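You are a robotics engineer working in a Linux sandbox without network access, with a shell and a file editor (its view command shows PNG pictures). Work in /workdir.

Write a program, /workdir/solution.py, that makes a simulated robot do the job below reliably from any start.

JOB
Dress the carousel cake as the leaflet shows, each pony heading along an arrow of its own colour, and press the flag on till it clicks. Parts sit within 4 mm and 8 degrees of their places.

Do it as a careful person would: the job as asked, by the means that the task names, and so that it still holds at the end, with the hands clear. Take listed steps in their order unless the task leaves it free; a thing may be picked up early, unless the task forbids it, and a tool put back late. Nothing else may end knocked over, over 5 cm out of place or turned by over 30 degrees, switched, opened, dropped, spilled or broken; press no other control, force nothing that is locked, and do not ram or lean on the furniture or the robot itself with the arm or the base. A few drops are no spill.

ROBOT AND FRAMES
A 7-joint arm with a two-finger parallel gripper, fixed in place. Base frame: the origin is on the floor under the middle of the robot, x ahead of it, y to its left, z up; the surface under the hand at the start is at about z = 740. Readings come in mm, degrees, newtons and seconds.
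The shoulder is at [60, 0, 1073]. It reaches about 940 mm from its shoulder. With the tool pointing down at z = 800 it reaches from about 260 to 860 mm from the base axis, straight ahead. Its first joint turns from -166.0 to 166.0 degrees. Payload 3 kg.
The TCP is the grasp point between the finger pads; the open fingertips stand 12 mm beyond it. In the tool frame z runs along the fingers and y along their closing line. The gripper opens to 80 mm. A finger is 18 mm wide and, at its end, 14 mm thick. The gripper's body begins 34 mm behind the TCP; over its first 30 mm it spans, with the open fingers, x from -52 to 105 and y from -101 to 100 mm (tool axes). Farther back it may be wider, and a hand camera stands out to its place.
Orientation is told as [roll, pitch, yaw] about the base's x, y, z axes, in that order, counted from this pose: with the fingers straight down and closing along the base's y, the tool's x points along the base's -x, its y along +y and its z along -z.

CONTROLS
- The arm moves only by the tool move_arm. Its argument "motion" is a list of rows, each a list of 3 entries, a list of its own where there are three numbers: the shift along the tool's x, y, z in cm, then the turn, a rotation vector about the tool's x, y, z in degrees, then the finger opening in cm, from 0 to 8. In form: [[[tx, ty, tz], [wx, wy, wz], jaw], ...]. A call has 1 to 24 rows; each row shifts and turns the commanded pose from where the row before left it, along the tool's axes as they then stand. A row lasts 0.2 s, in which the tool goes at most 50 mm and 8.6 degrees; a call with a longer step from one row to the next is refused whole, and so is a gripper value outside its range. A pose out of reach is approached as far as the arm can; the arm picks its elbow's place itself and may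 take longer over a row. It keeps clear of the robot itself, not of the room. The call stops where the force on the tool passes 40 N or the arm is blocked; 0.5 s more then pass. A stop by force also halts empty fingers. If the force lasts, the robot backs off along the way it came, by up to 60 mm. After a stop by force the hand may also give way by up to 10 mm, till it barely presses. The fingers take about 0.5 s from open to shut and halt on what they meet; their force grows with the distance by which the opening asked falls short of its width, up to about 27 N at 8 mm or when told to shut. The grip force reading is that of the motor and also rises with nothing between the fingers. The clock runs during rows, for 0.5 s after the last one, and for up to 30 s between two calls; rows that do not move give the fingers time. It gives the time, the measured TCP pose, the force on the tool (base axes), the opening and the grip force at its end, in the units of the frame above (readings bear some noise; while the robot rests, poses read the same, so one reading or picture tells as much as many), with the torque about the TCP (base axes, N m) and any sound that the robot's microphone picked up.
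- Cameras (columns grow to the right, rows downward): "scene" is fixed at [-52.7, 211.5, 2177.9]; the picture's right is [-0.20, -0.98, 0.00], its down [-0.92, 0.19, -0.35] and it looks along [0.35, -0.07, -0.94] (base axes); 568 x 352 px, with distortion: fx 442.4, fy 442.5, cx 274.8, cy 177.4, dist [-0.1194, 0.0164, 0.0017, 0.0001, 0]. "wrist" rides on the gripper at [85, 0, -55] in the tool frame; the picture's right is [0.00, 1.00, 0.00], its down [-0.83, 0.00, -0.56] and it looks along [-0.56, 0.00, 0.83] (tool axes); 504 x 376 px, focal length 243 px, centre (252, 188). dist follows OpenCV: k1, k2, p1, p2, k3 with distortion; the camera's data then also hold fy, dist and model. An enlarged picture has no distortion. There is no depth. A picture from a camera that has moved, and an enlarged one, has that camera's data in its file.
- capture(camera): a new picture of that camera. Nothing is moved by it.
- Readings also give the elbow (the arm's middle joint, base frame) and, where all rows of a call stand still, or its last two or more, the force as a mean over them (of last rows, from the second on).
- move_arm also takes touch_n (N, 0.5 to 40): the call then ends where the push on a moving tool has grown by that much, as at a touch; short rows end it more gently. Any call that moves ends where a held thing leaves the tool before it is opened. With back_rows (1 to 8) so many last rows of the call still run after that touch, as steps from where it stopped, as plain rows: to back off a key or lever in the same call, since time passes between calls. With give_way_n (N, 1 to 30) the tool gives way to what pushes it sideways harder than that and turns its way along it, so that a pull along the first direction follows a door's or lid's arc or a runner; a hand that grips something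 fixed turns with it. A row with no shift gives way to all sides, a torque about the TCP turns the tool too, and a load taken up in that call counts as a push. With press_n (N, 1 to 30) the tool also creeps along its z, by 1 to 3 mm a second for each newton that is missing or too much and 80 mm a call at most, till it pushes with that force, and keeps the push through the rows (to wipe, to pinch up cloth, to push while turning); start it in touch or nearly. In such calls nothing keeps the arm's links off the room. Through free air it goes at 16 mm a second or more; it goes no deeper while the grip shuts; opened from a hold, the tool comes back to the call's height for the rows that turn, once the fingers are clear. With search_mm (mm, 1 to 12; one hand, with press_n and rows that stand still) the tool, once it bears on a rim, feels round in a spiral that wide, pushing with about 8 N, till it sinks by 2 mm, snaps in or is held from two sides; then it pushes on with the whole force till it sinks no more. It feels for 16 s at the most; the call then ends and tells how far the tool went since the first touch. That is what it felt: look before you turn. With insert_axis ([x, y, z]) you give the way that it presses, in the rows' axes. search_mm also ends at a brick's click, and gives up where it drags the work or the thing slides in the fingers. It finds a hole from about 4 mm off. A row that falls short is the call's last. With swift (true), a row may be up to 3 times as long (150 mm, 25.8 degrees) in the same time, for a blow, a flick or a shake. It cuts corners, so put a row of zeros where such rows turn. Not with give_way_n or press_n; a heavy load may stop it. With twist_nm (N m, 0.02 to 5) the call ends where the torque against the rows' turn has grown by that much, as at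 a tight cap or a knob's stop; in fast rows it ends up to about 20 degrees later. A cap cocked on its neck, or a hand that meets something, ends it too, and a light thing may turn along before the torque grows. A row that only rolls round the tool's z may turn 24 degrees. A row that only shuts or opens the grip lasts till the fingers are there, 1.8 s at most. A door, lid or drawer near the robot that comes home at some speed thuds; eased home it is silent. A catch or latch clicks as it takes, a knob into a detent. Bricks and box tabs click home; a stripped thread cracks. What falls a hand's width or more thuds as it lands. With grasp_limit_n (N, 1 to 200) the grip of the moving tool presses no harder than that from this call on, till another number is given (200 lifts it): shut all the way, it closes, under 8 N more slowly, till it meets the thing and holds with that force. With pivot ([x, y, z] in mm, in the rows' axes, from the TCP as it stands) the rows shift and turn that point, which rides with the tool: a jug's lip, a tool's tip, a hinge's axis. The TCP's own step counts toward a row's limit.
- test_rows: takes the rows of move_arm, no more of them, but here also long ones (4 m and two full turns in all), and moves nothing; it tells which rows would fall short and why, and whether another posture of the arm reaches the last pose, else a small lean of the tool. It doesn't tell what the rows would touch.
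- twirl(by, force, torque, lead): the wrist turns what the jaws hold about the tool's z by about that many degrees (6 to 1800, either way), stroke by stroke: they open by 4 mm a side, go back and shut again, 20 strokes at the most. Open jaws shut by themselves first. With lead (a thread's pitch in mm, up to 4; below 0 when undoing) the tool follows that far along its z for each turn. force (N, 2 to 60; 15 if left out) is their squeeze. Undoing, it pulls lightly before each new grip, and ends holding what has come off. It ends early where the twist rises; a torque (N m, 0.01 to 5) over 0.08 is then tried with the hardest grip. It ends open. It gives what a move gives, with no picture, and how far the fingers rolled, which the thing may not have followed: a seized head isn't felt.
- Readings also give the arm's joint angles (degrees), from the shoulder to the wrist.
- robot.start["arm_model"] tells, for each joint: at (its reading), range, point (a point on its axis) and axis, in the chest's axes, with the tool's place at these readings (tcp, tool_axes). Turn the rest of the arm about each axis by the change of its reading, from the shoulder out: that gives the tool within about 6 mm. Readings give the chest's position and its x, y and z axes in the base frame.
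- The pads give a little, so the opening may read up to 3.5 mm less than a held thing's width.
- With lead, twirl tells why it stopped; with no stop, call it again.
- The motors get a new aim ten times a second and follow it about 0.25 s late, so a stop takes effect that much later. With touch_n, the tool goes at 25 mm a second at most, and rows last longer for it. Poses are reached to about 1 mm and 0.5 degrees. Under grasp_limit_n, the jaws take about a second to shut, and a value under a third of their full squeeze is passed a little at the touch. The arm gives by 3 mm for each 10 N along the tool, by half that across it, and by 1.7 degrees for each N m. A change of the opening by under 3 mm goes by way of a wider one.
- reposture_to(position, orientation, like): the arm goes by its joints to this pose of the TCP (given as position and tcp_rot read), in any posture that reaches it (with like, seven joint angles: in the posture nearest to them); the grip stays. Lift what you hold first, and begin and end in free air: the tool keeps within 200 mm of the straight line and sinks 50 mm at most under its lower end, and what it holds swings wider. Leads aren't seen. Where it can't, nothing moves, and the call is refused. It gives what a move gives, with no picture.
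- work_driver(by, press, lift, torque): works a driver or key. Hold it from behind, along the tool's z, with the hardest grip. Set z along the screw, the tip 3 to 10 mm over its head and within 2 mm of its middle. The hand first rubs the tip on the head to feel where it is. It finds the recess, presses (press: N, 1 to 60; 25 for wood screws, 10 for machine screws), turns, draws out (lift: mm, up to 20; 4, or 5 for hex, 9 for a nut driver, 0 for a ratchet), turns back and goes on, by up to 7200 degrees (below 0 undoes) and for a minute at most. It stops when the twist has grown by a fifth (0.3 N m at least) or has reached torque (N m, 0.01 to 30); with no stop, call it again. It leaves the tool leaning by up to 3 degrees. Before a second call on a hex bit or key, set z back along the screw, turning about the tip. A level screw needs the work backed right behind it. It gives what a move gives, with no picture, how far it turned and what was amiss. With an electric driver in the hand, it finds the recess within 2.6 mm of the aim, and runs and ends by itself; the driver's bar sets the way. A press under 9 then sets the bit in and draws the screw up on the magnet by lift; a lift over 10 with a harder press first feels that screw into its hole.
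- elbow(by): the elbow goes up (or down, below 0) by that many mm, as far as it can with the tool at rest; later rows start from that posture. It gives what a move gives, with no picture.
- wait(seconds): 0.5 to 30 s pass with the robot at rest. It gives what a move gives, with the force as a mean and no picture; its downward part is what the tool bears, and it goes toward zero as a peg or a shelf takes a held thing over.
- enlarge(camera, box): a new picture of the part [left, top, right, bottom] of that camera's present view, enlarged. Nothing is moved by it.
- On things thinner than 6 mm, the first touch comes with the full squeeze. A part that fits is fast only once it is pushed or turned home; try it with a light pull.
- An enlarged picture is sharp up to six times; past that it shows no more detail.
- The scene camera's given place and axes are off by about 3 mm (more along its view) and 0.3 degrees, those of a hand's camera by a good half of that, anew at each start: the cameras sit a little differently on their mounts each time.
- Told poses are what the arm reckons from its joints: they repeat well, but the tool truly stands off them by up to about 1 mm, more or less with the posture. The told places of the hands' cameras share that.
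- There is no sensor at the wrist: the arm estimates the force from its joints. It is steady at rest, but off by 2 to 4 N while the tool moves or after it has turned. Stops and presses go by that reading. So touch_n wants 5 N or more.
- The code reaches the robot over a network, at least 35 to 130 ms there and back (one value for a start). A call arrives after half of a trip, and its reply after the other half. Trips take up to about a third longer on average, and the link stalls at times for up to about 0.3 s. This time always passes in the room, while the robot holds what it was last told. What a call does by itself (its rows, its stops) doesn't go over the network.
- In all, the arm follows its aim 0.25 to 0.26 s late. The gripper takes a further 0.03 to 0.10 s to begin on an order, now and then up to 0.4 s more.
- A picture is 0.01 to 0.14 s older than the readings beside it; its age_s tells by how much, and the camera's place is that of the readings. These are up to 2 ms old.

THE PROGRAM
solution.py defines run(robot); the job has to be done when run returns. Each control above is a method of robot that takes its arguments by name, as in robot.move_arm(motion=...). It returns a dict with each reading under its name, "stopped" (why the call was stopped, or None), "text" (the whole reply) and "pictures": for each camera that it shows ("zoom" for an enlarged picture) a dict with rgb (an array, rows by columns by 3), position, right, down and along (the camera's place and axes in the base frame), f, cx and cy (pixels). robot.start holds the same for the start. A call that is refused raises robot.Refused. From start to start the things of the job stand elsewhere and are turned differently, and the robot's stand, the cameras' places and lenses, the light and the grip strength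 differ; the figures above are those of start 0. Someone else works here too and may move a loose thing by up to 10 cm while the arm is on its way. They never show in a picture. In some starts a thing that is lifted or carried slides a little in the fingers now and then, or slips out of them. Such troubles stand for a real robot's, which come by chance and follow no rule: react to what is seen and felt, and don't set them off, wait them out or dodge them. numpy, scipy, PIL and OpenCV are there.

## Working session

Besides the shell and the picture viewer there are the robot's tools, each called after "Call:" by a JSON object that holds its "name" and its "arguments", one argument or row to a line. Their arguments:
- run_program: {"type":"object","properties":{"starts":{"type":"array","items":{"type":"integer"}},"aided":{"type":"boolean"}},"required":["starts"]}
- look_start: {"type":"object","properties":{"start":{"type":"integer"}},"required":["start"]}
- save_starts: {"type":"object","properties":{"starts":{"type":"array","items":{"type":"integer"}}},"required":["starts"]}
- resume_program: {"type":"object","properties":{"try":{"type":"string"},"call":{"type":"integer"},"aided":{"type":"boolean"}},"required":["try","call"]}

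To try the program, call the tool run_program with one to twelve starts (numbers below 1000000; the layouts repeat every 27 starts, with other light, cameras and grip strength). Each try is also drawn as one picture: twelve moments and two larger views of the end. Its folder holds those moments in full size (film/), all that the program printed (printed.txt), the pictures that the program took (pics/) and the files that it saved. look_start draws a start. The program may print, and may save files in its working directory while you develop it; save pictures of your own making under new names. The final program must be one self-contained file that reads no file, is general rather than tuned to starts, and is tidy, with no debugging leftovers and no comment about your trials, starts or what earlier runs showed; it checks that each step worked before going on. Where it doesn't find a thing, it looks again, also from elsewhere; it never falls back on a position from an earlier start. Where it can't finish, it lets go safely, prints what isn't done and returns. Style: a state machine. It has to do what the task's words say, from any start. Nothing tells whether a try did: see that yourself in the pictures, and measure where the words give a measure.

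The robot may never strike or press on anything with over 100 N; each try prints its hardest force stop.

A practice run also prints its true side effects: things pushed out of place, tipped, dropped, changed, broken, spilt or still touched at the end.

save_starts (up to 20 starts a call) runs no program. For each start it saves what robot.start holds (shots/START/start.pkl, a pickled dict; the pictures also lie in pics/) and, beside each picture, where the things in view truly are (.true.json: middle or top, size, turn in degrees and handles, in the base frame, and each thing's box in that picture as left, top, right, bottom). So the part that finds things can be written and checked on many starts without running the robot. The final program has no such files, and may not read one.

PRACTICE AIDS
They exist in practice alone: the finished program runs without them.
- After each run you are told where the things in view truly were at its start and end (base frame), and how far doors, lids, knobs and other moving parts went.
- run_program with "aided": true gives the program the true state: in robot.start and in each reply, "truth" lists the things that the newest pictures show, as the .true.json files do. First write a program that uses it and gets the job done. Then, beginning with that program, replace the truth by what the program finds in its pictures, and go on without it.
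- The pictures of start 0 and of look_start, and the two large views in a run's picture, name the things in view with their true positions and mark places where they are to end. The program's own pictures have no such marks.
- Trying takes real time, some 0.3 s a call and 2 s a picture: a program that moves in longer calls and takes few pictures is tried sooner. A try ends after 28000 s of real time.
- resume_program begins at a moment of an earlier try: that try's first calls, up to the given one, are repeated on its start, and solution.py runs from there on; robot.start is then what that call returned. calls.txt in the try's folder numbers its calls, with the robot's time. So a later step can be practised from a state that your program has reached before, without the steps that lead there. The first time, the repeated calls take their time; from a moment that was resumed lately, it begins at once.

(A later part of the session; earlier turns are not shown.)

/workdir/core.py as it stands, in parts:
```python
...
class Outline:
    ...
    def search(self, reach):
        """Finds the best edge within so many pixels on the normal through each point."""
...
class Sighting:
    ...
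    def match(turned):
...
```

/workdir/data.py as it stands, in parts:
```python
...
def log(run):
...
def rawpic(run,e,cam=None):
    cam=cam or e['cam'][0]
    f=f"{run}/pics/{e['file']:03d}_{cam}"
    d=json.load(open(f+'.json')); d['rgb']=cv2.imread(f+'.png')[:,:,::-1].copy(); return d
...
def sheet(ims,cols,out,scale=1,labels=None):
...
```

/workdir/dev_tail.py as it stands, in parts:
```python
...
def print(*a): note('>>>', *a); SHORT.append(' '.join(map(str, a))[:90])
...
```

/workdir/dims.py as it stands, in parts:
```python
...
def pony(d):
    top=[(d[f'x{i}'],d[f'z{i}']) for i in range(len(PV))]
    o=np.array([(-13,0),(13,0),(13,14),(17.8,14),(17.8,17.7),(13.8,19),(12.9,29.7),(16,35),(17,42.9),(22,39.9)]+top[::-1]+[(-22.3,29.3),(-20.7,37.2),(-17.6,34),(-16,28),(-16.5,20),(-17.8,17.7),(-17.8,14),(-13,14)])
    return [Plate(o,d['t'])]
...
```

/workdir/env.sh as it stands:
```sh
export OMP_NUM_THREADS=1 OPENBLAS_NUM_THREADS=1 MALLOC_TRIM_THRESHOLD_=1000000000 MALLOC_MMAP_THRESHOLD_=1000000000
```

```bash
cd /workdir; ls runs/035_start36/pics | sed -n 1,400p | grep -E "^(211|217|220|226|228|229|252|254)"; cat tile.py; python tile.py /tmp/a.png 4 0.8 runs/035_start36/pics/{211,220,226,228,229,252,254}_*.png; cat src/d2_models.py src/d5_finding.py
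```

```text
226_zoom.json
226_zoom.png
229_zoom.json
229_zoom.png
import sys,cv2,numpy as np,os
out=sys.argv[1]; cols=int(sys.argv[2]); sc=float(sys.argv[3])
ims=[]
for f in sys.argv[4:]:
    im=cv2.imread(f)
    if sc!=1: im=cv2.resize(im,None,fx=sc,fy=sc,interpolation=cv2.INTER_CUBIC if sc>1 else cv2.INTER_AREA)
    cv2.putText(im,os.path.basename(f)[:-4],(3,12),0,0.45,(0,255,0),1)
    ims.append(im)
H=max(i.shape[0] for i in ims);W=max(i.shape[1] for i in ims)
ims=[cv2.copyMakeBorder(i,0,H-i.shape[0],0,W-i.shape[1],0) for i in ims]
while len(ims)%cols: ims.append(ims[0]*0)
cv2.imwrite(out,np.vstack([np.hstack(ims[i:i+cols]) for i in range(0,len(ims),cols)]))


# ----------------------------------------------------------------------------------------------
# What the things look like: the edges that each shows to an eye, in the thing's own frame
# ----------------------------------------------------------------------------------------------
def ring(radius, height, spacing=1.5):
    """Points on a level circle, with its direction at each."""
    points = circle(radius, height, int(6.3 * radius / spacing))
    return points, unit(np.cross(UP, points))


def joined(edges):
    return tuple(np.vstack(column) for column in zip(*edges))


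class Marks:
    """Edges that lie on a surface."""

    def __init__(self, *edges):
        self.lines = joined(edges)

    def edges(self, eye):
        return self.lines

    def holds(self, points):
        return np.zeros(points.shape[:-1], bool)


class Turned:
    """A solid turned about z; the profile lists (radius, height) from the bottom up."""

    def __init__(self, profile, spacing=1.5):
        self.profile = np.array(profile, float)
        samples, directions = along_outline(self.profile, spacing, closed=False)
        steep = directions[:, 1] > 0.05
        self.samples, self.normals = samples[steep], directions[steep, ::-1] * [1, -1]

    def edges(self, eye):
        (radius, height), (outward, upward) = self.samples.T, self.normals.T
        cosine = (radius - upward / outward * (eye[2] - height)) / max(np.hypot(*eye[:2]), 1e-6)
        edges = []
        for side in (-1, 1):
            level = heading(bearing(eye) + side * np.degrees(np.arccos(np.clip(cosine, -1, 1))))
            points = level * radius[:, None] + np.outer(height, UP)
            directions = unit(np.cross(level * outward[:, None] + np.outer(upward, UP), eye - points))
            edges.append((points[np.abs(cosine) < 1], directions[np.abs(cosine) < 1]))
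        return joined(edges)

    def holds(self, points):
        radius = np.interp(points[..., 2], self.profile[:, 1], self.profile[:, 0], left=0, right=0)
        return np.hypot(points[..., 0], points[..., 1]) < radius - 0.3


class Ball:
    """A ball on the z axis, cut off above and below at a distance from its middle."""

    def __init__(self, radius, height, cut=np.inf):
        self.radius, self.middle, self.cut = radius, UP * height, cut
        self.rims = [ring(np.sqrt(radius ** 2 - cut ** 2), side * cut, 0.7) for side in (-1, 1) if cut < radius]

    def edges(self, eye):
        sight = eye - self.middle
        sine = self.radius / np.linalg.norm(sight)
        across = unit(np.cross(sight, [0.01, 1, 0]))
        axes = np.array([across, np.cross(unit(sight), across), unit(sight)])
        points, directions = (rows @ axes for rows in ring(self.radius * np.sqrt(1 - sine ** 2), self.radius * sine, 1))
        whole = np.abs(points[:, 2]) < self.cut
        edges = [(points[whole] + self.middle, directions[whole])]
        for points, directions in self.rims:
            flat_faces_eye, ball_faces_eye = (points * (sight - points))[:, 2] > 0, points @ sight > self.radius ** 2
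            outermost = flat_faces_eye != ball_faces_eye
            edges.append((points[outermost] + self.middle, directions[outermost]))
        return joined(edges)

    def holds(self, points):
        offsets = points - self.middle
        return (np.linalg.norm(offsets, axis=-1) < self.radius - 0.3) & (np.abs(offsets[..., 2]) < self.cut - 0.1)


class Plate:
    """An outline in the x-z plane, given a thickness along y."""

    def __init__(self, outline, thickness, spacing=1.5):
        self.outline, self.half = np.array(outline, float), thickness / 2
        points, directions = along_outline(self.outline, spacing)
        self.faces = [(in_xz(points, y), in_xz(directions)) for y in (-self.half, self.half)]
        self.across = np.linspace(0.35 - self.half, self.half - 0.35, int(thickness / 0.55))
        self.sides = np.diff(self.outline @ [1, 1j], append=self.outline[0] @ [1, 1j])
        self.origin = self.outline.min(0) - 1
        mask = np.zeros(((self.outline.max(0) + 1 - self.origin) * 8).astype(int)[::-1], np.uint8)
        cv2.fillPoly(mask, [((self.outline - self.origin) * 8).astype(np.int32)], 1)
        self.mask = ndimage.binary_erosion(mask, iterations=2).T

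    def edges(self, eye):
        facing = (((eye[::2] - self.outline) @ [1, 1j]) / self.sides).imag > 0
        sharp = np.abs(np.angle(self.sides / np.roll(self.sides, 1), deg=True)) > 25
        corners = self.outline[sharp | (facing != np.roll(facing, 1))]
        return joined(self.faces + [(in_xz(corners, y), np.tile([0, 1.0, 0], (len(corners), 1))) for y in self.across])

    def holds(self, points):
        cells = np.clip((points[..., ::2] - self.origin) * 8, 0, np.array(self.mask.shape) - 1).astype(int)
        return self.mask[cells[..., 0], cells[..., 1]] & (np.abs(points[..., 1]) < self.half - 0.1)


def visible_edges(pieces, eye):
    """The edges of the pieces that none of them hides from the eye."""
    points, directions = joined([piece.edges(eye) for piece in pieces])
    ray = points[:, None] + unit(eye - points)[:, None] * (0.5 * np.arange(28) ** 1.6)[:, None]
    hidden = np.any([piece.holds(ray).any(1) for piece in pieces], 0)
    return points[~hidden], directions[~hidden]


ARROW = np.array([(-20, -8.5), (13.9, -8.5), (13.9, -13), (27.5, 0), (13.9, 13), (13.9, 8.5), (-20, 8.5)])


def on_icing(outline, index):
    """An outline given along an arrow, in the cake's frame."""
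    arrow = upright(heading(60.0 * index) * RING_RADIUS + UP * CAKE_HEIGHT, 60 * index + 90)
    return transform(arrow, np.pad(outline, ((0, 0), (0, 1))))


def icing_marks():
    edges = [ring(12.1, CAKE_HEIGHT, 2.5)]
    for index in range(6):
        points, directions = ring(9.2, CAKE_HEIGHT, 2.5)
        edges += [(points + heading(60.0 * index + 30) * RING_RADIUS, directions),
                  along_outline(on_icing(ARROW, index), 2.5)]
    return Marks(*edges)


def spiral(start):
    """One edge of a red stripe on a candy stick."""
    heights = np.arange(4.0, 132, 1.5)
    outward = heading((heights - start) * 360 / STRIPE_LEAD)
    return outward * 4.92 + np.outer(heights, UP), unit(np.cross(UP, outward) * 31 / STRIPE_LEAD + UP)


def on_roof(angles, radii):
    """Points on the canopy's cone."""
    return heading(angles) * radii[..., None] + UP * (49.8 - (radii[..., None] - 12.9) * 0.455)


STRIPE_LEAD = 41.5
PONY_ICING = [
    (-15.8, 19), (-10.9, 19), (-10, 29.5), (-2, 27.7), (6.8, 28.5), (8, 19), (12.9, 19), (12, 29.9), (15.2, 35.2),
    (16.3, 43.8), (21.9, 40.9), (24, 42.4), (24, 45.3), (17.1, 54.2), (16.5, 58), (14.3, 55.6), (9.5, 54.7),
    (5.8, 49.4), (3, 40.9), (-6.2, 40.75), (-13, 42.55), (-17, 41.1), (-21.1, 43.1), (-24.1, 39.2), (-24.1, 29.9),
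    (-22.5, 30.3), (-21.2, 38), (-16.9, 34.3), (-15.1, 28)]
SADDLE = [(-11.5, 40.2), (-10.5, 36.6), (-7.7, 33.8), (-4, 32.9), (-0.3, 33.8), (2.5, 36.6), (3.5, 40.2)]
MANE = [(2.9, 42), (3.9, 40.4), (5.7, 41), (8.5, 48), (12.4, 52.8), (11.9, 54.6), (9.9, 54.7), (5.5, 49.4)]
LOOKS = {
    'board': [Marks(along_outline(CORNERS[[0, 2, 6, 4]] * (*BOARD_HALF, 0), 12))],
    'cake': [icing_marks()],
    'pole': [Turned([(6.5, 0), (7.9, 1.5), (7.9, 161.8), (3.95, 161.81), (3.95, 218.8), (2.5, 221.8)], 2.5),
             Marks(ring(7.9, 1.5, 0.5), ring(7.9, 161.8, 0.7), ring(3.95, 161.8, 0.7), ring(2.5, 221.8, 0.5))],
    'tip': [Turned([(3.95, -11), (3.95, -3), (2.5, 0)], 0.3), Marks(ring(2.5, 0, 0.4))],
    'stick': [Turned([(3.4, 0), (4.92, 1.5), (4.92, 132.3), (3.5, 135.3)], 2.5),
              Marks(ring(4.92, 1.5, 0.4), ring(3.5, 135.3, 0.3),
                    *[spiral(start + turn * STRIPE_LEAD) for start in (15.1, 22.5) for turn in (0, 0.5)])],
    'pony': [Plate(PONY_OUTLINE, 6.44, 2.5), Plate(PONY_ICING, 7.9, 2.5), Plate(SADDLE, 8.8), Plate(MANE, 8.8)],
    'canopy': [Turned([(90.85, 14.3), (12.9, 49.8), (12.9, 71.7)]),
               Marks(ring(90.85, 14.3, 5), ring(12.9, 49.8), ring(12.9, 71.7), ring(5.1, 71.7, 1),
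                     *[along_outline(on_roof(np.full(2, angle), np.array([16, 90])), 5, closed=False)
                       for angle in np.arange(0.0, 360, 30)])],
    'bead': [Ball(12.45, 9.85, 10), Marks(ring(5.1, -0.15, 0.7), ring(5.1, 19.85, 0.7))],
    'flag': [Turned([(7.9, 0), (7.9, 21), (1.95, 24.5), (1.95, 62)]), Ball(3.4, 64.3),
             Marks(ring(7.9, 0, 1), ring(7.9, 21, 1)), Plate([(2, 37.2), (37.9, 48.5), (2, 60.2)], 1.3)],
}


# ----------------------------------------------------------------------------------------------
# Finding things anywhere on the table
# ----------------------------------------------------------------------------------------------
def on_axis(*heights):
    return np.outer(heights, UP)


ARROW_COLOURS = ('blue', 'yellow', 'pink') * 2
ARROW_TINTS = {'blue': (0, -1, 0), 'yellow': (-0.7, 0.7, 0), 'pink': (1, 0, 0)}
PONY_FLANK = np.array([(-13, 24), (-12, 31), (-14, 38), (0, 30.5), (10, 24), (10, 31), (8, 36), (12, 42), (17, 49)])
# Paints that give a standing thing away however it is turned: (points, paint, blur in mm, share that is enough).
CUES = {
    'cake': [(np.vstack([circle(48, CAKE_HEIGHT, 12), circle(88, CAKE_HEIGHT, 12)]), 'white', 2, 0.9),
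             (circle(RING_RADIUS, CAKE_HEIGHT, 25), 'dark', 2, 0.5), (on_axis(CAKE_HEIGHT), 'dark', 4, 0.3)],
    'canopy': [(np.vstack([circle(35, 40, 7), circle(82, 18, 11)]), paint, 4, 0.5) for paint in ('pink', 'blue')]
    + [(on_axis(55, 62, 70), 'yellow', 5, 0.3)],
    'pole': [(on_axis(*range(40, 161, 15)), 'yellow', 4, 0.8)],
    'stick': [(on_axis(STICK_LENGTH - 1), 'white', 2.5, 0.7), (on_axis(*range(60, 125, 8)), 'pink', 3, 0.1)],
    **{f'{colour} pony': [(on_axis(33), colour, 10, 0.3), (on_axis(28), 'dark', 10, 0.4)] for colour in ARROW_TINTS},
    'bead': [(on_axis(11), 'green', 6, 0.7)],
    'flag': [(on_axis(6, 16), 'yellow', 4, 0.5), (circle(13, 48, 8), 'pink', 5, 0.1)],
}
# The turn after which a kind looks the same again, and how far from a cue's peak it may stand.
SYMMETRY = {'cake': 60, 'canopy': 30, 'pole': 1, 'stick': 180, 'pony': 360, 'bead': 1, 'flag': 360}
CUE_ERROR = {'cake': 8, 'canopy': 10, 'pole': 6, 'stick': 5, 'pony': 18, 'bead': 7, 'flag': 8}
LEAST_SUPPORT = {'cake': 0.45, 'canopy': 0.4, 'pole': 0.3, 'stick': 0.26, 'pony': 0.26, 'bead': 0.36, 'flag': 0.34}
LOOSE_KINDS = ('canopy', 'bead', 'flag')


def kind_of(label):
    return label.split()[-1]


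def uncovered(picture, known):
    """Where a picture shows neither the hand nor one of these balls."""
    mask = picture.clear.astype(np.uint8)
    for pixel, radius in zip(picture.project(known[:, :3]), known[:, 3] * picture.scale_at(known[:, :3])):
        cv2.circle(mask, (int(pixel[0]), int(pixel[1])), int(min(radius, 200)) + 1, 0, -1)
    return mask.astype(bool)


def votes(pictures, cues, spots, known):
    """How well the paints in the pictures fit a thing standing on each of the spots."""
    total, views = np.zeros((2, len(cues), len(spots)))
    for picture in pictures:
        free = uncovered(picture, known)
        shown = np.flatnonzero(picture.shows(picture.project(spots + cues[0][0].mean(0))))
        for index, (points, name, blur, enough) in enumerate(cues if len(shown) else []):
            scale = np.median(picture.scale_at(spots[shown]))
            paint = cv2.GaussianBlur(picture.paint(name) * free, (0, 0), blur * scale)
            for rows in batches(shown, 2000):
                pixels = picture.project(spots[rows, None] + points)
                seen = picture.look_up(free, pixels)
                share = (picture.look_up(paint, pixels) * seen).sum(1) / np.maximum(seen.sum(1), 1)
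                usable = seen.mean(1) > 0.6
                total[index, rows] += usable * np.tanh(share / enough)
                views[index, rows] += usable
    return (total / (views + 0.7)).prod(0) ** (1 / len(cues))


def candidates(pictures, label, spots, known, count):
    """The likeliest spots, apart from each other and from known things, for a thing with this label."""
    score, chosen = votes(pictures, CUES[label], spots, known), []
    while len(chosen) < count and score.max() > 0.08:
        spot = spots[score.argmax()]
        near = np.linalg.norm((spots - spot)[:, :2], axis=1) < 2 * CUE_ERROR[kind_of(label)] + 4
        score[near & (np.abs(spots[:, 2] - spot[2]) < BOARD_THICKNESS / 2)] = 0
        if not (np.linalg.norm(known[:, :2] - spot[:2], axis=1) < known[:, 3] + 4)[known[:, 2] < spot[2] + 70].any():
            chosen.append(spot)
    return chosen


def best_views(pictures, kind, frame, blockers, count=3):
    """The pictures, each from another place, that show a thing largest."""
    points = placed(frame, SHAPES[kind])[::1 + len(SHAPES[kind]) // 20, :3]

    def worth(picture):
        seen = picture.shows(picture.project(points)) & ~hidden_by(blockers, picture.eye, points)
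        slant = np.hypot(*unit(picture.eye - points.mean(0))[:2])
        return (seen * picture.scale_at(points)).mean() * seen.mean() * (0.5 + slant)

    chosen = []
    for picture in sorted(pictures, key=worth, reverse=True):
        if worth(picture) > 0.15 and all(np.linalg.norm(picture.eye - other.eye) > 20 for other in chosen):
            chosen.append(picture)
    return chosen[:count]


def examine(pictures, kind, spot, blockers):
    """The best fit of a thing standing near a spot, however it is turned."""
    pictures = best_views(pictures, kind, pose(spot), blockers)
    sector, reach = min(SYMMETRY[kind], 45), CUE_ERROR[kind]
    starts = [upright(spot, yaw) for yaw in np.arange(0, SYMMETRY[kind], sector)]
    moves = displacements(span(reach, 2), span(min(reach, 10), 2), 0, 0, 0, span(sector / 2, 2 * SPIN_SEARCH[kind][1]))
    spreads = (2, 2, 3 if kind == 'cake' else 0.5, 0, 0, 3 if sector > 1 else 0)
    return best_of(fitted(pictures, kind, start, spreads, start, blockers, (3, 2, 1.2, 0.8))
                   for start in likeliest(pictures, kind, starts, moves, 1.2, 3, blockers))


def pony_colour(pictures, frame):
    """The paint that covers most of a pony's near flank, or None if none does."""
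    shares, slant = dict.fromkeys(ARROW_TINTS, 0.0), 0.0
    for picture in best_views(pictures, 'pony', frame, NOTHING):
        side = unit(transform(inverse(frame), picture.eye[None])[0] - UP * 35)[1]
        pixels = picture.project(transform(frame, in_xz(PONY_FLANK, 4 * np.sign(side))))
        slant += side ** 2
        for colour in shares:
            shares[colour] += side ** 2 * picture.look_up(picture.paint(colour), pixels).mean()
    colour = max(shares, key=shares.get)
    return colour if shares[colour] > 0.35 * slant else None


def turned_by_colours(pictures, kind, frame):
    """Turns the frame of the cake or the canopy, whose edges repeat, so that its colours match too."""
    if kind == 'cake':
        samples = np.array([(16, -7), (19, 0), (16, 7), (0, 6.5), (0, -6.5), (-17, 0)])
        points = np.vstack([on_icing(samples, index) for index in range(6)])
        tints = np.repeat([ARROW_TINTS[colour] for colour in ARROW_COLOURS], len(samples), 0)
    else:
        points = on_roof(np.arange(15.0, 360, 30), np.full(12, 60.0))
        tints = np.outer([1, -1] * 6, ARROW_TINTS['pink'])

    def match(turned):
        total = 0.0
        for picture in pictures:
            pixels = picture.project(transform(turned, points))
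            shown = picture.shows(pixels)
            if shown.any():
                seen = picture.look_up(picture.tints, pixels[shown])
                total += ((seen - seen.mean(0)) * tints[shown]).sum()
        return total

    return max((frame @ upright((0, 0, 0), SYMMETRY[kind] * turn) for turn in range(3)), key=match)


def facing_away(pictures, cake):
    """The cake's frame with its x through a blue arrow, the one that is farther from the robot."""
    cake = turned_by_colours(pictures, 'cake', cake)
    return cake if cake[:2, 0] @ cake[:2, 3] > 0 else cake @ upright((0, 0, 0), 180)


def find(pictures, label, spots, known, count=1):
    """Up to so many things with this label on the given spots; known things hide what is behind them."""
    kind, found = kind_of(label), []
    sightings = [examine(pictures, kind, spot, known) for spot in candidates(pictures, label, spots, known, count + 4)]
    for sighting in sorted(sightings, key=lambda sighting: -sighting.support):
        frame = sighting.frame
        if kind == 'canopy':
            frame = turned_by_colours(pictures, kind, frame)
        if (sighting.support > LEAST_SUPPORT[kind] and all(distance(frame, other) > 25 for other in found)
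                and (kind != 'pony' or label == f'{pony_colour(pictures, frame)} pony')):
            found.append(frame)
    return found[:count]


def table_spots(board, kind):
    """Where a kind of thing may stand: parts from the racks well on the board, loose ones on the table too."""
    spots = np.array(list(itertools.product(range(-159, 250, 3), range(-470, 460, 3), [0.0])))
    overhang = (np.abs(spots[:, :2]) - BOARD_HALF).max(1)
    spots[overhang > 5, 2] = -BOARD_THICKNESS
    return transform(board, spots[overhang < (np.inf if kind in LOOSE_KINDS else -25)])[ WARN:0@0.015] global loadsave.cpp:275 findDecoder imread_('runs/035_start36/pics/211_*.png'): can't open/read file: check file path/integrity
Traceback (most recent call last):
  File "/workdir/tile.py", line 6, in <module>
    if sc!=1: im=cv2.resize(im,None,fx=sc,fy=sc,interpolation=cv2.INTER_CUBIC if sc>1 else cv2.INTER_AREA)
                 ~~~~~~~~~~^^^^^^^^^^^^^^^^^^^^^^^^^^^^^^^^^^^^^^^^^^^^^^^^^^^^^^^^^^^^^^^^^^^^^^^^^^^^^^^
cv2.error: OpenCV(4.12.0) /io/opencv/modules/imgproc/src/resize.cpp:4208: error: (-215:Assertion failed) !ssize.empty() in function 'resize'
```

```bash
cd /workdir; ls runs/035_start36/pics | grep png | tr '\n' ' ' | cut -c1-2500; echo; cat data.py | head -60; cat c163.py | head -30
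```

```text
000_scene.png 000_wrist.png 001_wrist.png 007_wrist.png 008_zoom.png 011_zoom.png 012_wrist.png 016_zoom.png 017_wrist.png 021_zoom.png 022_wrist.png 026_wrist.png 027_zoom.png 029_wrist.png 030_zoom.png 032_wrist.png 033_zoom.png 037_wrist.png 038_zoom.png 040_wrist.png 041_zoom.png 045_wrist.png 047_zoom.png 054_zoom.png 058_zoom.png 059_zoom.png 067_zoom.png 075_zoom.png 082_zoom.png 086_zoom.png 091_zoom.png 092_zoom.png 099_zoom.png 105_zoom.png 112_zoom.png 118_zoom.png 119_zoom.png 126_zoom.png 135_zoom.png 142_zoom.png 147_zoom.png 152_zoom.png 153_zoom.png 160_zoom.png 167_zoom.png 174_zoom.png 179_zoom.png 180_zoom.png 187_zoom.png 194_zoom.png 201_zoom.png 205_zoom.png 206_zoom.png 213_zoom.png 219_zoom.png 226_zoom.png 229_zoom.png 230_zoom.png 237_zoom.png 243_zoom.png 250_zoom.png 253_zoom.png 259_zoom.png 261_zoom.png 262_wrist.png 266_wrist.png 267_zoom.png 269_wrist.png 270_zoom.png 272_wrist.png 273_zoom.png 276_wrist.png 277_zoom.png 279_wrist.png 280_zoom.png 287_zoom.png 289_zoom.png 290_wrist.png 294_wrist.png 295_zoom.png 297_wrist.png 298_zoom.png 300_wrist.png 301_zoom.png 304_wrist.png 305_zoom.png 307_wrist.png 308_zoom.png 315_zoom.png 317_zoom.png 318_wrist.png 322_wrist.png 323_zoom.png 325_wrist.png 326_zoom.png 328_wrist.png 329_zoom.png 332_wrist.png 333_zoom.png 335_wrist.png 336_zoom.png 343_zoom.png 345_zoom.png 346_wrist.png 350_wrist.png 351_zoom.png 353_wrist.png 354_zoom.png 356_wrist.png 357_zoom.png 360_wrist.png 361_zoom.png 363_wrist.png 364_zoom.png 371_zoom.png 373_zoom.png 374_wrist.png 378_wrist.png 379_zoom.png 381_wrist.png 382_zoom.png 384_wrist.png 385_zoom.png 388_wrist.png 389_zoom.png 391_wrist.png 392_zoom.png 399_zoom.png 401_zoom.png 402_wrist.png 

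import pickle,glob,json,cv2,numpy as np,re,os
from core import *
def runs(pat='01[23]_*'): return sorted(glob.glob('runs/'+pat))
def log(run):
    L=pickle.load(open(run+'/log.pkl','rb'))
    ns=sorted({int(os.path.basename(f).split('_')[0]) for f in glob.glob(run+'/pics/*.png')})
    E=[e for e in L if e['cam']]
    assert len(ns)==len(E),(run,len(ns),len(E))
    for e,n in zip(E,ns): e['file']=n
    last=None
    for e in L:
        if 'position' in e['reply'] and (last is None or e['call'] not in ('capture','enlarge')): last=e['reply']
        e['tool']=tool_pose(last['position'],last['tcp_rot'][2],last['tcp_rot'][1],last['tcp_rot'][0]); e['opening']=last['opening']
    return L
def rawpic(run,e,cam=None):
    cam=cam or e['cam'][0]
    f=f"{run}/pics/{e['file']:03d}_{cam}"
    d=json.load(open(f+'.json')); d['rgb']=cv2.imread(f+'.png')[:,:,::-1].copy(); return d
def pic(run,e,mounting=None,cam=None):
    if mounting is None: mounting=e['extra'].get('mounting',np.eye(4))
    if isinstance(mounting,dict): mounting=mounting['wrist']
    return Picture(rawpic(run,e,cam),mounting,e['tool'],e['opening'])
def pics(L,pat): return [e for e in L if e['cam'] and re.search(pat,e['tag'])]
def tool_at(L,e):
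    r=[x for x in L if x['n']<=e['n'] and 'position' in x['reply']][-1]['reply']
    return tool_pose(r['position'],r['tcp_rot'][2],r['tcp_rot'][1],r['tcp_rot'][0])
def sheet(ims,cols,out,scale=1,labels=None):
    o=[]
    for i,im in enumerate(ims):
        im=np.ascontiguousarray(im[:,:,::-1]) if im.ndim==3 else cv2.cvtColor(im,cv2.COLOR_GRAY2BGR)
        if scale!=1: im=cv2.resize(im,None,fx=scale,fy=scale,interpolation=cv2.INTER_AREA if scale<1 else cv2.INTER_CUBIC)
        if labels: cv2.putText(im,str(labels[i]),(3,12),0,0.45,(0,255,0),1)
        o.append(im)
    H=max(i.shape[0] for i in o);W=max(i.shape[1] for i in o)
    o=[cv2.copyMakeBorder(i,0,H-i.shape[0]+2,0,W-i.shape[1]+2,0) for i in o]
    while len(o)%cols: o.append(o[0]*0)
    cv2.imwrite(out,np.vstack([np.hstack(o[i:i+cols]) for i in range(0,len(o),cols)]))
def true_cake(L):
    t=[t for t in L[0]['reply']['truth'] if t['name']=='iced cake'][0]
    return upright((t['centre'][0],t['centre'][1],752),t['yaw']+90)
from data import *
import vis
r='runs/032_start163'
def load(run,n,cam,M):
    f=f'{run}/pics/{n:03d}_{cam}'; d=json.load(open(f+'.json')); d['rgb']=cv2.imread(f+'.png')[:,:,::-1].copy()
    axes=np.column_stack([d['right'],d['down'],d['along']]); told=pose(d['position'],Rotation.from_matrix(axes).as_matrix())
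    on=pose((85,0,-55),Rotation.from_matrix(np.column_stack([(0,1,0),(-.83,0,-.56),(-.56,0,.83)])).as_matrix())
    return Picture(d,M,told@inverse(on),80)
if __name__=='__main__':
  M=np.eye(4)
  spots = np.array(list(itertools.product(range(-100, 800, 4), range(-700, 750, 4), [TABLE_Z + BOARD_THICKNESS])))
  for w,z,cs in ((6,8,(11,16,21)),(25,26,(30,35,39)),(44,45,(49,53,58)),(63,64,(67,72,77))):
    spot=candidates([load(r,w,'wrist',M)],'cake',spots,NOTHING,3)[0]
    p=load(r,z,'zoom',M); s=examine([p],'cake',spot,NOTHING)
    cake=facing_away([p],shifted(s.frame,UP*(spot[2]-s.frame[2,3])))
    ps=[load(r,c,'zoom',M) for c in cs]
    c2=calibrated(ps,cake)
    print(spot,round(s.support,2),place_of(s.frame).round(1),round(yaw_of(cake),1),'->',place_of(c2).round(1),round(yaw_of(c2),1),'M',place_of(M).round(2),rotation_vector(M[:3,:3]).round(2),
      round(fitted(ps,'cake',c2,np.zeros(6),reaches=()).support,3),[round(fitted([q],'cake',c2,np.zeros(6),reaches=()).support,2) for q in ps],[round(fitted([q],'cake',c2,(3,3,3,1,1,1)).support,2) for q in ps])
    if w==6: sheet([vis.show(q,'cake',[c2],2) for q in ps],2,'pics/s.png',0.8)
```

```bash
cd /workdir; cat > v36.py <<'E'
from data import *
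import vis
r='runs/035_start36'; L=log(r)
E={e['n']:e for e in L if e['cam']}
ims=[rawpic(r,E[n])['rgb'] for n in (211,217,220,226,228,229,252,254)]
sheet(ims,4,'/tmp/a.png',0.9,[211,217,220,226,228,229,252,254])
E
. ./env.sh; python v36.py; cat vis.py
```

```text
from data import *
def draw(P,outs,scale=2,found=False,col=(0,255,0)):
    im=cv2.resize(P.rgb,None,fx=scale,fy=scale,interpolation=cv2.INTER_CUBIC)
    g=200/max(60,np.percentile(im,97)); im=np.clip(im*g,0,255).astype(np.uint8)
    for o in outs:
        for p in o.pixels: cv2.circle(im,tuple(np.round((p*scale-0.5)*16).astype(int)),10,col,-1,cv2.LINE_AA,4)
        if found and o.found is not None:
            for p,s in zip(o.found,o.strength):
                if s>0.5: cv2.circle(im,tuple(np.round((p*scale-0.5)*16).astype(int)),10,(0,128,255),-1,cv2.LINE_AA,4)
    return im
def calib(ps,cake,mount=True,verbose=False):
    M=ps[0].mounting; v=np.zeros(10); sp=np.array([5,5,0.6,3, 1.0,1.0,2.5,.12,.12,.12])
    if not mount: sp[4:]=1e-3
    fr=lambda v: cake@upright(v[:3],v[3])
    for reach in (8,6,4,3,2,2):
        M['wrist']=displacement(v[4:]) if mount else M['wrist']
        O=[Outline(p,'cake',fr(v)) for p in ps]
        for o in O: o.search(reach)
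        f=lambda v: np.concatenate([o.misses(fr(v),o.picture.told@displacement(v[4:]) if mount else None) for o in O])
        v=settle(f,np.concatenate([o.strength for o in O])*0.05,v,sp,reach/3)
    if mount: M['wrist']=displacement(v[4:])
    return fr(v),v,O,f(v)
def mounted(r,L=None):
    f=r+'/cal.pkl'
    if os.path.exists(f): return pickle.load(open(f,'rb'))
    L=L or log(r); M={'wrist':np.eye(4),'scene':np.eye(4)}
    ps=[pic(r,e,M) for e in pics(L,'^cake') if e['call']=='enlarge']
    c=calib(ps,true_cake(L))[0]
    pickle.dump((M,c),open(f,'wb')); return M,c
def fit(ps,kind,frame,sp=(3,3,1,1e-3,1e-3,3),reaches=(3,2,1.2,0.8,0.8),hides=None):
    v=np.zeros(6); sp=np.array(sp,float); fr=lambda v: frame@displacement(v)
    for reach in reaches:
        O=[Outline(p,kind,fr(v)) for p in ps]
        for o in O: o.search(max(2,reach*o.picture.scale_at(place_of(frame)+UP*40)))
        f=lambda v: np.concatenate([o.misses(fr(v)) for o in O])
        v=settle(f,np.concatenate([o.strength for o in O])*0.2,v,sp,max(0.7,reach*0.6))
    O=[Outline(p,kind,fr(v)) for p in ps]
    for o in O: o.search(2)
    return fr(v),v,O
def crop(im,O,scale,m=20):
    p=np.vstack([o.pixels for o in O])*scale; a=np.maximum(p.min(0)-m,0).astype(int); b=(p.max(0)+m).astype(int)
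    return im[a[1]:b[1],a[0]:b[0]]
def rectify(P,frame,xs,zs,y,k=12,marks=None):
    X,Z=np.meshgrid(np.arange(xs[0],xs[1],1/k)+.5/k,np.arange(zs[1],zs[0],-1/k)-.5/k)
    px=P.project(transform(frame,np.stack([X,np.full_like(X,y),Z],-1).reshape(-1,3))).reshape(X.shape+(2,))
    im=cv2.remap(P.rgb,(px-.5).astype(np.float32),None,cv2.INTER_CUBIC); im=np.clip(im*(230/np.percentile(im,99)),0,255).astype(np.uint8)
    for x in range(int(np.ceil(xs[0]/5))*5,xs[1],5):
        for z in range(int(np.ceil(zs[0]/5))*5,zs[1],5):
            cv2.circle(im,(int((x-xs[0])*k),int((zs[1]-z)*k)),2 if x%10 or z%10 else 3,(0,255,255),-1)
        if x%10==0: cv2.putText(im,str(x),(int((x-xs[0])*k)-8,im.shape[0]-4),0,.5,(0,255,255))
    for z in range(int(np.ceil(zs[0]/10))*10,zs[1],10): cv2.putText(im,str(z),(2,int((zs[1]-z)*k)+5),0,.5,(0,255,255))
    if marks is not None: cv2.polylines(im,[np.round(np.c_[marks[:,0]-xs[0],zs[1]-marks[:,1]]*k*16).astype(np.int32)],True,(0,255,0),1,cv2.LINE_AA,4)
    return im
FLAGS={1:(375,-84,-118),2:(288,169,-86),3:(303,17,-99),6:(460,7,-140),10:(310,282,133),15:(369,209,-70),18:(392,264,128),20:(311,-102,-56),21:(437,188,73),25:(355,-39,168)}
def start_of(r): return int(r.split('start')[1])
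def true_flag(r):
    if start_of(r) not in FLAGS: return None
    x,y,a=FLAGS[start_of(r)]; return upright(np.array([x,y,752.])-15*heading(float(a)),a)

def show(P,kind,frames,scale=2,mask=False):
    O=[Outline(P,kind,f) for f in frames]; im=draw(P,[],scale)
    for o,c in zip(O,((0,255,0),(0,128,255),(255,0,255))*9):
        for p in o.pixels: cv2.circle(im,tuple(np.round((p*scale-0.5)*16).astype(int)),10,c,-1,cv2.LINE_AA,4)
    if mask:
        m=cv2.resize(P.clear.astype(np.uint8),im.shape[1::-1],interpolation=0); im[cv2.morphologyEx(m,cv2.MORPH_GRADIENT,np.ones((2,2)))>0]=(0,255,255)
    return im
```

View /tmp/a.png

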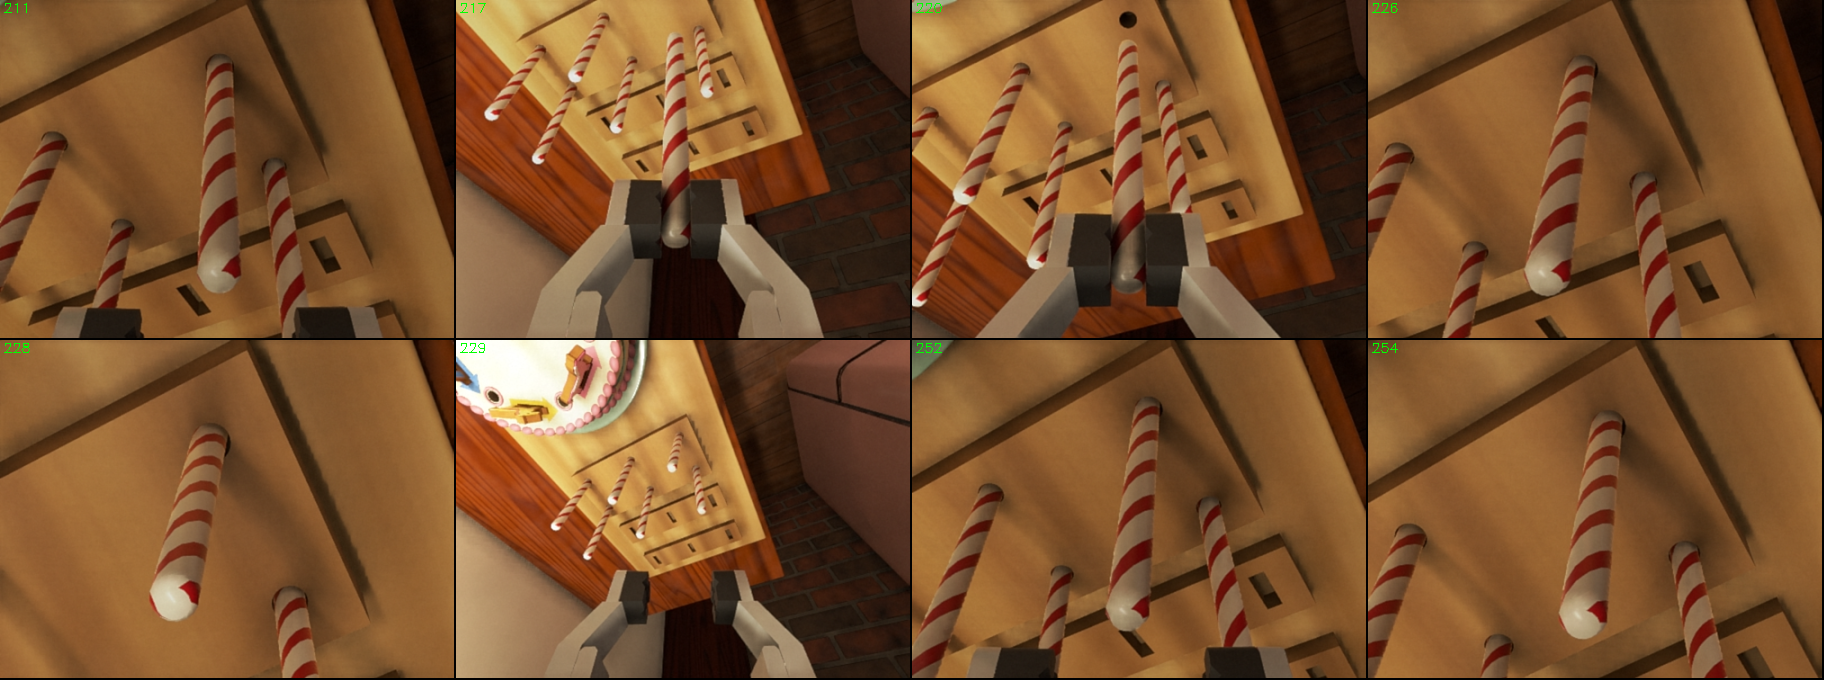

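```bash
cd /workdir; for s in 164 167 181 132; do echo "#### $s"; grep -n -B14 -A12 "stopped .* short" runs/035_start$s/out.txt | cut -c1-200 | cut -d- -f2- | grep -v "] pic"; done
```

```text
#### 164
blue pony 8:GRASP n161 t295.1
blue pony 8:LIFT n164 t299.8
     measure_held pony support 0.51 moved [-0.2  0.7 -3.6] tilt 3.6 yaw 0.1
blue pony 8:CARRY n167 t302.8
blue pony 8:AIM n168 t310.2
     measure_held pony support 0.50 moved [ 0.2 -0.4 -0.4] tilt 0.0 yaw 0.1
   seat moved [0. 0. 0.] goal moved [-0.2  0.4  0.4] 0.1
blue pony 8:INSERT n170 t311.6
  [171] move t318.5 [329.0, 639.7, 820.2] [0.0, -3.6, -90.1] F[-3.2, -0.6, 1.7] op7.2 
  [172] move t319.4 [329.4, 640.7, 812.4] [0.0, -3.6, -90.1] F[1.5, -0.9, 0.9] op7.2 
  [173] move t321.4 [329.0, 640.2, 804.6] [-0.1, -3.5, -90.1] F[-0.2, 0.9, 0.6] op7.2 ['stopped in row 6: the force on the tool changed by as much as was asked; the commanded pose now lies on the 
  [174] move t322.2 [328.6, 640.0, 811.5] [0.0, -3.6, -90.1] F[0.3, 1.7, -3.1] op7.2 
166:>>> The blue pony stopped 10 mm short of its seat.
  [175] move t323.2 [328.3, 639.2, 842.5] [-0.1, -3.6, -90.1] F[0.8, 0.7, -1.9] op7.2 
blue pony 8:AIM n175 t323.2
     measure_held pony support 0.50 moved [-0.1  1.1  0.4] tilt 0.3 yaw 0.1
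   seat moved [0. 0. 0.] goal moved [-0.1 -1.  -0.4] 0.3
blue pony 8:INSERT n177 t324.1
  [178] move t330.9 [327.6, 638.9, 819.9] [0.4, -3.6, -90.1] F[-0.6, 0.0, 0.6] op7.2 
  [179] move t331.9 [329.4, 639.6, 810.6] [0.4, -3.6, -90.1] F[-0.1, 0.0, -0.7] op7.2 
  [180] move t333.7 [329.5, 638.3, 795.5] [0.4, -3.9, -90.1] F[0.7, -2.9, 2.1] op7.2 
blue pony 8:RELEASE n180 t333.7
blue pony 8:VERIFY n182 t336.2
#### 167
pink pony 11:GRASP n194 t341.5
pink pony 11:LIFT n197 t346.2
     measure_held pony support 0.46 moved [1.  0.5 0.4] tilt 0.2 yaw -0.0
pink pony 11:CARRY n200 t349.1
pink pony 11:AIM n202 t363.3
     measure_held pony support 0.53 moved [ 0.6 -0.9  0.6] tilt 0.1 yaw -0.1
   seat moved [0. 0. 0.] goal moved [-0.7  1.  -0.5] 0.2
pink pony 11:INSERT n204 t364.7
  [205] move t372.6 [429.7, 597.9, 822.7] [-0.3, 15.9, 90.1] F[-1.0, -0.1, -0.5] op7.8 
  [206] move t373.6 [430.7, 597.4, 813.4] [-0.3, 15.8, 90.1] F[2.3, 1.0, 1.5] op7.8 
  [207] move t375.4 [431.1, 597.6, 809.0] [-0.4, 15.5, 90.1] F[-0.9, -1.7, -1.8] op7.8 ['stopped in row 6: the force on the tool changed by as much as was asked; the commanded pose now lies on the
  [208] move t376.1 [430.6, 597.8, 814.0] [-0.2, 16.2, 90.2] F[-3.1, 0.3, -1.2] op7.8 
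184:>>> The pink pony stopped 12 mm short of its seat.
  [209] move t377.1 [430.6, 597.4, 844.8] [-0.2, 16.2, 90.2] F[-0.8, -0.7, -2.8] op7.8 
pink pony 11:AIM n209 t377.1
     measure_held pony support 0.53 moved [ 0.5 -0.6  1.2] tilt 0.2 yaw -0.1
   seat moved [0. 0. 0.] goal moved [-0.6  0.7 -1.1] 0.2
pink pony 11:INSERT n211 t377.9
  [212] move t385.7 [430.1, 597.6, 821.6] [-0.2, 16.2, 90.2] F[-0.1, 0.4, 0.9] op7.8 
  [213] move t386.7 [430.3, 597.2, 814.2] [-0.2, 16.2, 90.1] F[3.0, -0.3, 0.5] op7.8 
  [214] move t388.4 [431.1, 596.8, 807.7] [-0.2, 16.2, 90.1] F[-3.1, -2.4, 3.6] op7.8 ['stopped in row 6: the force on the tool changed by as much as was asked; the commanded pose now lies on the 
  [215] move t389.2 [430.3, 597.7, 812.6] [-0.2, 16.2, 90.2] F[-2.7, -0.3, 0.8] op7.8 
  [216] move t389.9 [432.8, 596.7, 813.7] [-0.1, 16.2, 90.1] F[-0.5, 1.5, -0.5] op7.8 
  [217] move t391.5 [432.4, 596.8, 808.0] [-0.1, 16.2, 90.2] F[0.5, -0.3, 1.9] op7.8 ['stopped in row 5: the force on the tool changed by as much as was asked; the commanded pose now lies on the r
#### 181
blue pony 8:GRASP n255 t453.2
blue pony 8:LIFT n258 t457.8
     measure_held pony support 0.39 moved [ 1.9 -0.2 -1.2] tilt 0.4 yaw 0.5
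blue pony 8:CARRY n261 t460.8
blue pony 8:AIM n263 t473.1
     measure_held pony support 0.44 moved [ 0.9 -1.3  0.9] tilt 0.1 yaw 0.4
   seat moved [0. 0. 0.] goal moved [-1.1  1.4 -1.2] 0.4
blue pony 8:INSERT n265 t474.4
  [266] move t483.5 [23.8, 727.5, 816.3] [0.0, 16.1, 134.7] F[-0.9, -2.8, 1.5] op7.6 
  [267] move t484.4 [23.6, 727.5, 806.9] [0.0, 16.1, 134.7] F[1.2, 3.0, 0.0] op7.6 
  [268] move t486.2 [23.5, 728.5, 802.1] [0.0, 16.2, 134.8] F[-0.8, -1.6, -0.7] op7.6 ['stopped in row 6: the force on the tool changed by as much as was asked; the commanded pose now lies on the 
  [269] move t486.9 [23.6, 728.2, 807.1] [0.0, 16.1, 134.7] F[0.2, -1.1, -2.2] op7.6 
262:>>> The blue pony stopped 12 mm short of its seat.
  [270] move t487.9 [23.5, 728.2, 837.3] [0.1, 16.2, 134.8] F[-0.4, 0.9, -2.0] op7.6 
blue pony 8:AIM n270 t487.9
     measure_held pony support 0.47 moved [ 1.1 -1.2  0.8] tilt 0.2 yaw 0.3
   seat moved [0. 0. 0.] goal moved [-1.3  1.4 -1. ] 0.3
blue pony 8:INSERT n272 t488.7
  [273] move t496.9 [23.7, 727.5, 816.0] [0.0, 16.1, 134.7] F[0.3, 0.5, 1.4] op7.6 
  [274] move t497.8 [23.4, 728.5, 807.7] [0.0, 16.1, 134.7] F[1.3, 0.9, -1.5] op7.6 
  [275] move t499.6 [23.9, 727.0, 800.0] [0.0, 16.2, 134.8] F[-2.0, -3.2, 1.6] op7.6 ['stopped in row 6: the force on the tool changed by as much as was asked; the commanded pose now lies on the r
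  [276] move t500.3 [23.3, 727.5, 807.5] [0.0, 16.1, 134.7] F[-3.2, -0.4, -1.1] op7.6 
  [277] move t501.1 [25.7, 727.4, 807.6] [0.0, 16.1, 134.7] F[-1.7, 0.0, -1.0] op7.6 
  [278] move t502.7 [24.9, 727.0, 802.3] [0.1, 16.1, 134.8] F[2.7, -1.1, 0.5] op7.6 ['stopped in row 5: the force on the tool changed by as much as was asked; the commanded pose now lies on the ro
#### 132
blue pony 8:GRASP n239 t431.6
blue pony 8:LIFT n242 t436.2
     measure_held pony support 0.48 moved [0.3 0.6 0.1] tilt 0.3 yaw -0.0
blue pony 8:CARRY n245 t439.2
blue pony 8:AIM n247 t450.8
     measure_held pony support 0.51 moved [ 1.3 -0.8  1. ] tilt 0.3 yaw 0.0
   seat moved [0. 0. 0.] goal moved [-1.1  0.8 -0.8] 0.3
blue pony 8:INSERT n249 t452.2
  [250] move t459.8 [23.6, 726.2, 815.4] [0.1, 16.0, 135.1] F[-2.1, -0.7, 0.1] op7.2 
  [251] move t460.7 [22.9, 727.5, 808.1] [0.1, 16.0, 135.1] F[1.4, 1.3, 2.4] op7.2 
  [252] move t462.6 [23.6, 727.3, 799.6] [0.1, 16.0, 135.1] F[-0.9, -2.4, 0.3] op7.2 ['stopped in row 6: the force on the tool changed by as much as was asked; the commanded pose now lies on the r
  [253] move t463.4 [23.5, 726.8, 806.2] [0.1, 16.0, 135.1] F[-1.4, -0.4, -2.8] op7.2 
235:>>> The blue pony stopped 9 mm short of its seat.
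  [254] move t464.4 [23.2, 726.4, 837.7] [0.1, 16.0, 135.1] F[-0.3, -1.5, -2.6] op7.2 
blue pony 8:AIM n254 t464.4
     measure_held pony support 0.53 moved [ 1.3 -0.6  0.9] tilt 0.1 yaw -0.0
   seat moved [0. 0. 0.] goal moved [-1.2  0.4 -0.8] 0.3
blue pony 8:INSERT n256 t465.1
  [257] move t474.4 [22.9, 726.9, 815.3] [0.1, 15.9, 135.1] F[0.6, 1.0, -0.1] op7.2 
  [258] move t475.4 [24.0, 726.7, 808.3] [0.1, 16.0, 135.1] F[-0.2, 1.9, 0.3] op7.2 
  [259] move t477.1 [23.2, 726.6, 791.4] [0.1, 15.9, 135.1] F[1.4, -2.7, 5.2] op7.2 
blue pony 8:RELEASE n259 t477.1
blue pony 8:VERIFY n261 t479.9
```

```bash
cd /workdir
python - <<'E'
import glob,re,collections,numpy as np
sup=collections.defaultdict(list); rel=[]
for f in sorted(glob.glob('runs/02[56]_*/out.txt')+glob.glob('runs/035_*/out.txt')):
    tag=None; cur=None
    for l in open(f):
        m=re.match(r'([\w ]*):([A-Z_]+) n(\d+)',l)
        if m:
            tag=m.group(2)
            if cur is not None and tag=='INSERT': cur[1]+=1
            if cur is not None and tag=='RELEASE': cur[3]=int(m.group(3))-cur[2]; cur=None
            if cur is not None and tag=='INSERT' and cur[1]==1: cur[2]=int(m.group(3))
        m=re.search(r'measure_standing (\w+) support ([\d.]+)',l)
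        if m: sup[m.group(1),tag].append(float(m.group(2)))
        m=re.match(r'== (.*pony.*) cost.*-> \[(.*)\]',l)
        if m and float(m.group(2).split()[-1])<770: cur=[f[5:17],0,0,0]; rel.append(cur)
for k,v in sorted(sup.items()): print(k,len(v),np.percentile(v,[0,1,5,25,50,95]).round(2))
print([(r[0],r[1],r[3]) for r in rel])
E
cat src/d1_pictures.py | sed -n 95,160p
```

```text
('bead', 'APPROACH') 244 [0.04 0.14 0.17 0.21 0.51 0.9 ]
('bead', 'VERIFY') 40 [0.75 0.78 0.84 0.86 0.89 0.93]
('canopy', 'APPROACH') 103 [0.07 0.1  0.65 0.72 0.76 0.87]
('canopy', 'VERIFY') 35 [0.74 0.74 0.76 0.79 0.81 0.86]
('flag', 'APPROACH') 170 [0.09 0.28 0.47 0.54 0.58 0.75]
('flag', 'VERIFY') 41 [0.51 0.53 0.57 0.68 0.71 0.77]
('pole', 'APPROACH') 37 [0.47 0.47 0.49 0.54 0.56 0.66]
('pole', 'VERIFY') 36 [0.47 0.48 0.5  0.55 0.58 0.67]
('pony', 'APPROACH') 256 [0.3  0.34 0.46 0.57 0.64 0.72]
('pony', 'VERIFY') 254 [0.28 0.31 0.51 0.58 0.6  0.67]
('stick', 'APPROACH') 230 [0.19 0.2  0.45 0.57 0.6  0.7 ]
('stick', 'VERIFY') 221 [0.16 0.26 0.46 0.52 0.55 0.61]
('tip', 'SIGHT_TIP') 123 [0.15 0.38 0.75 0.81 0.83 0.9 ]
[('025_start35/', 1, 4), ('025_start39/', 2, 10), ('025_start72/', 1, 3), ('025_start72/', 2, 25), ('025_start73/', 1, 3), ('025_start73/', 2, 10), ('026_start113', 1, 3), ('026_start116', 2, 10), ('026_start131', 1, 3), ('026_start132', 1, 3), ('026_start132', 1, 3), ('035_start131', 1, 3), ('035_start132', 1, 3), ('035_start132', 2, 10), ('035_start164', 2, 10), ('035_start164', 1, 3), ('035_start164', 1, 4), ('035_start167', 2, 25), ('035_start181', 1, 3), ('035_start181', 2, 28)]
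        blur = 1.25 ** round(np.log(max(blur, 0.5)) / np.log(1.25))
        if blur not in self.grains:
            across, down = (cv2.Sobel(self.opponent, cv2.CV_32F, dx, 1 - dx) / 8 for dx in (1, 0))
            energy = (across ** 2 + down ** 2).sum(2) + (0.025 * (self.opponent[..., 0] + 25)) ** 2
            field = np.dstack([(across ** 2 - down ** 2).sum(2) / energy, 2 * (across * down).sum(2) / energy])
            field = cv2.GaussianBlur(field, (0, 0), blur) - cv2.GaussianBlur(field, (0, 0), 4 * blur)
            self.grains[blur] = field[..., 0] + 1j * field[..., 1]
        return self.grains[blur]


class Camera:
    """Aims the hand's camera and takes pictures, whole or enlarged round a place."""

    def __init__(self, robot, arm):
        self.robot, self.arm = robot, arm
        self.mounting = np.eye(4)
        self.lens = self.whole()
        self.on_tool = inverse(arm.tool) @ self.lens.told

    def _picture(self, data):
        return Picture(data, self.mounting, self.arm.tool, self.arm.opening)

    def whole(self):
        return self._picture(self.robot.capture(camera='wrist')['pictures']['wrist'])

    def enlarged(self, points):
        """A picture that just holds these points."""
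        size = self.lens.size
        pixels = np.clip(self.lens.project(points, self.arm.tool @ self.on_tool), 0, size)
        low, high = pixels.min(0), pixels.max(0)
        half = size * np.clip(((high - low + 8) / size).max(), 1 / 6, 1) / 2
        if half[0] > 0.45 * size[0]:
            return self.whole()
        middle = np.clip((low + high) / 2, half, size - half)
        box = [int(round(value)) for value in (*(middle - half), *(middle + half))]
        return self._picture(self.robot.enlarge(camera='wrist', box=box)['pictures']['zoom'])

    def close_up(self, kind, frame, margin, below=0.0):
        """A picture of a thing with a margin round it, and with more room along its axis below it."""
        shape = np.vstack([SHAPES[kind], SHAPES[kind] - (0, 0, below, 0)])
        offsets = np.vstack([np.eye(3), -np.eye(3)])[:, None] * (shape[:, 3:] + margin)
        return self.enlarged(transform(frame, (shape[:, :3] + offsets).reshape(-1, 3)))

    def viewing_pose(self, target, away, yaw, pitch):
        """The tool pose from which the camera looks at a target so far away."""
        tool = tool_pose((0, 0, 0), yaw, pitch)
        camera = tool @ self.on_tool
        return shifted(tool, target - camera[:3, 2] * away - place_of(camera))

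    def aim_at(self, target, away, yaw, pitch):
        """Brings the camera to look at a target, as nearly as wished as the arm can; False if it cannot at all."""
        changes = list(itertools.product((0, 90), (0, 20, -20, 45, -45, 90, -90), (0, -15, 15, -30)))
        poses = [self.viewing_pose(target, *np.add((away, yaw, pitch), change)) for change in changes]
        ways = self.arm.planner.approaches(poses, 0, 80, least=25)
        ways.sort(key=lambda way: way.cost + np.abs(changes[way.index]) @ (0.12, 0.25, 0.33))
        for way in ways[:4]:
            try:
                self.arm.travel(way)
            except NoWay:
                continue
            if self.arm.jaw < 80:
                self.arm.set_jaw(80)
            return True
        return False
```

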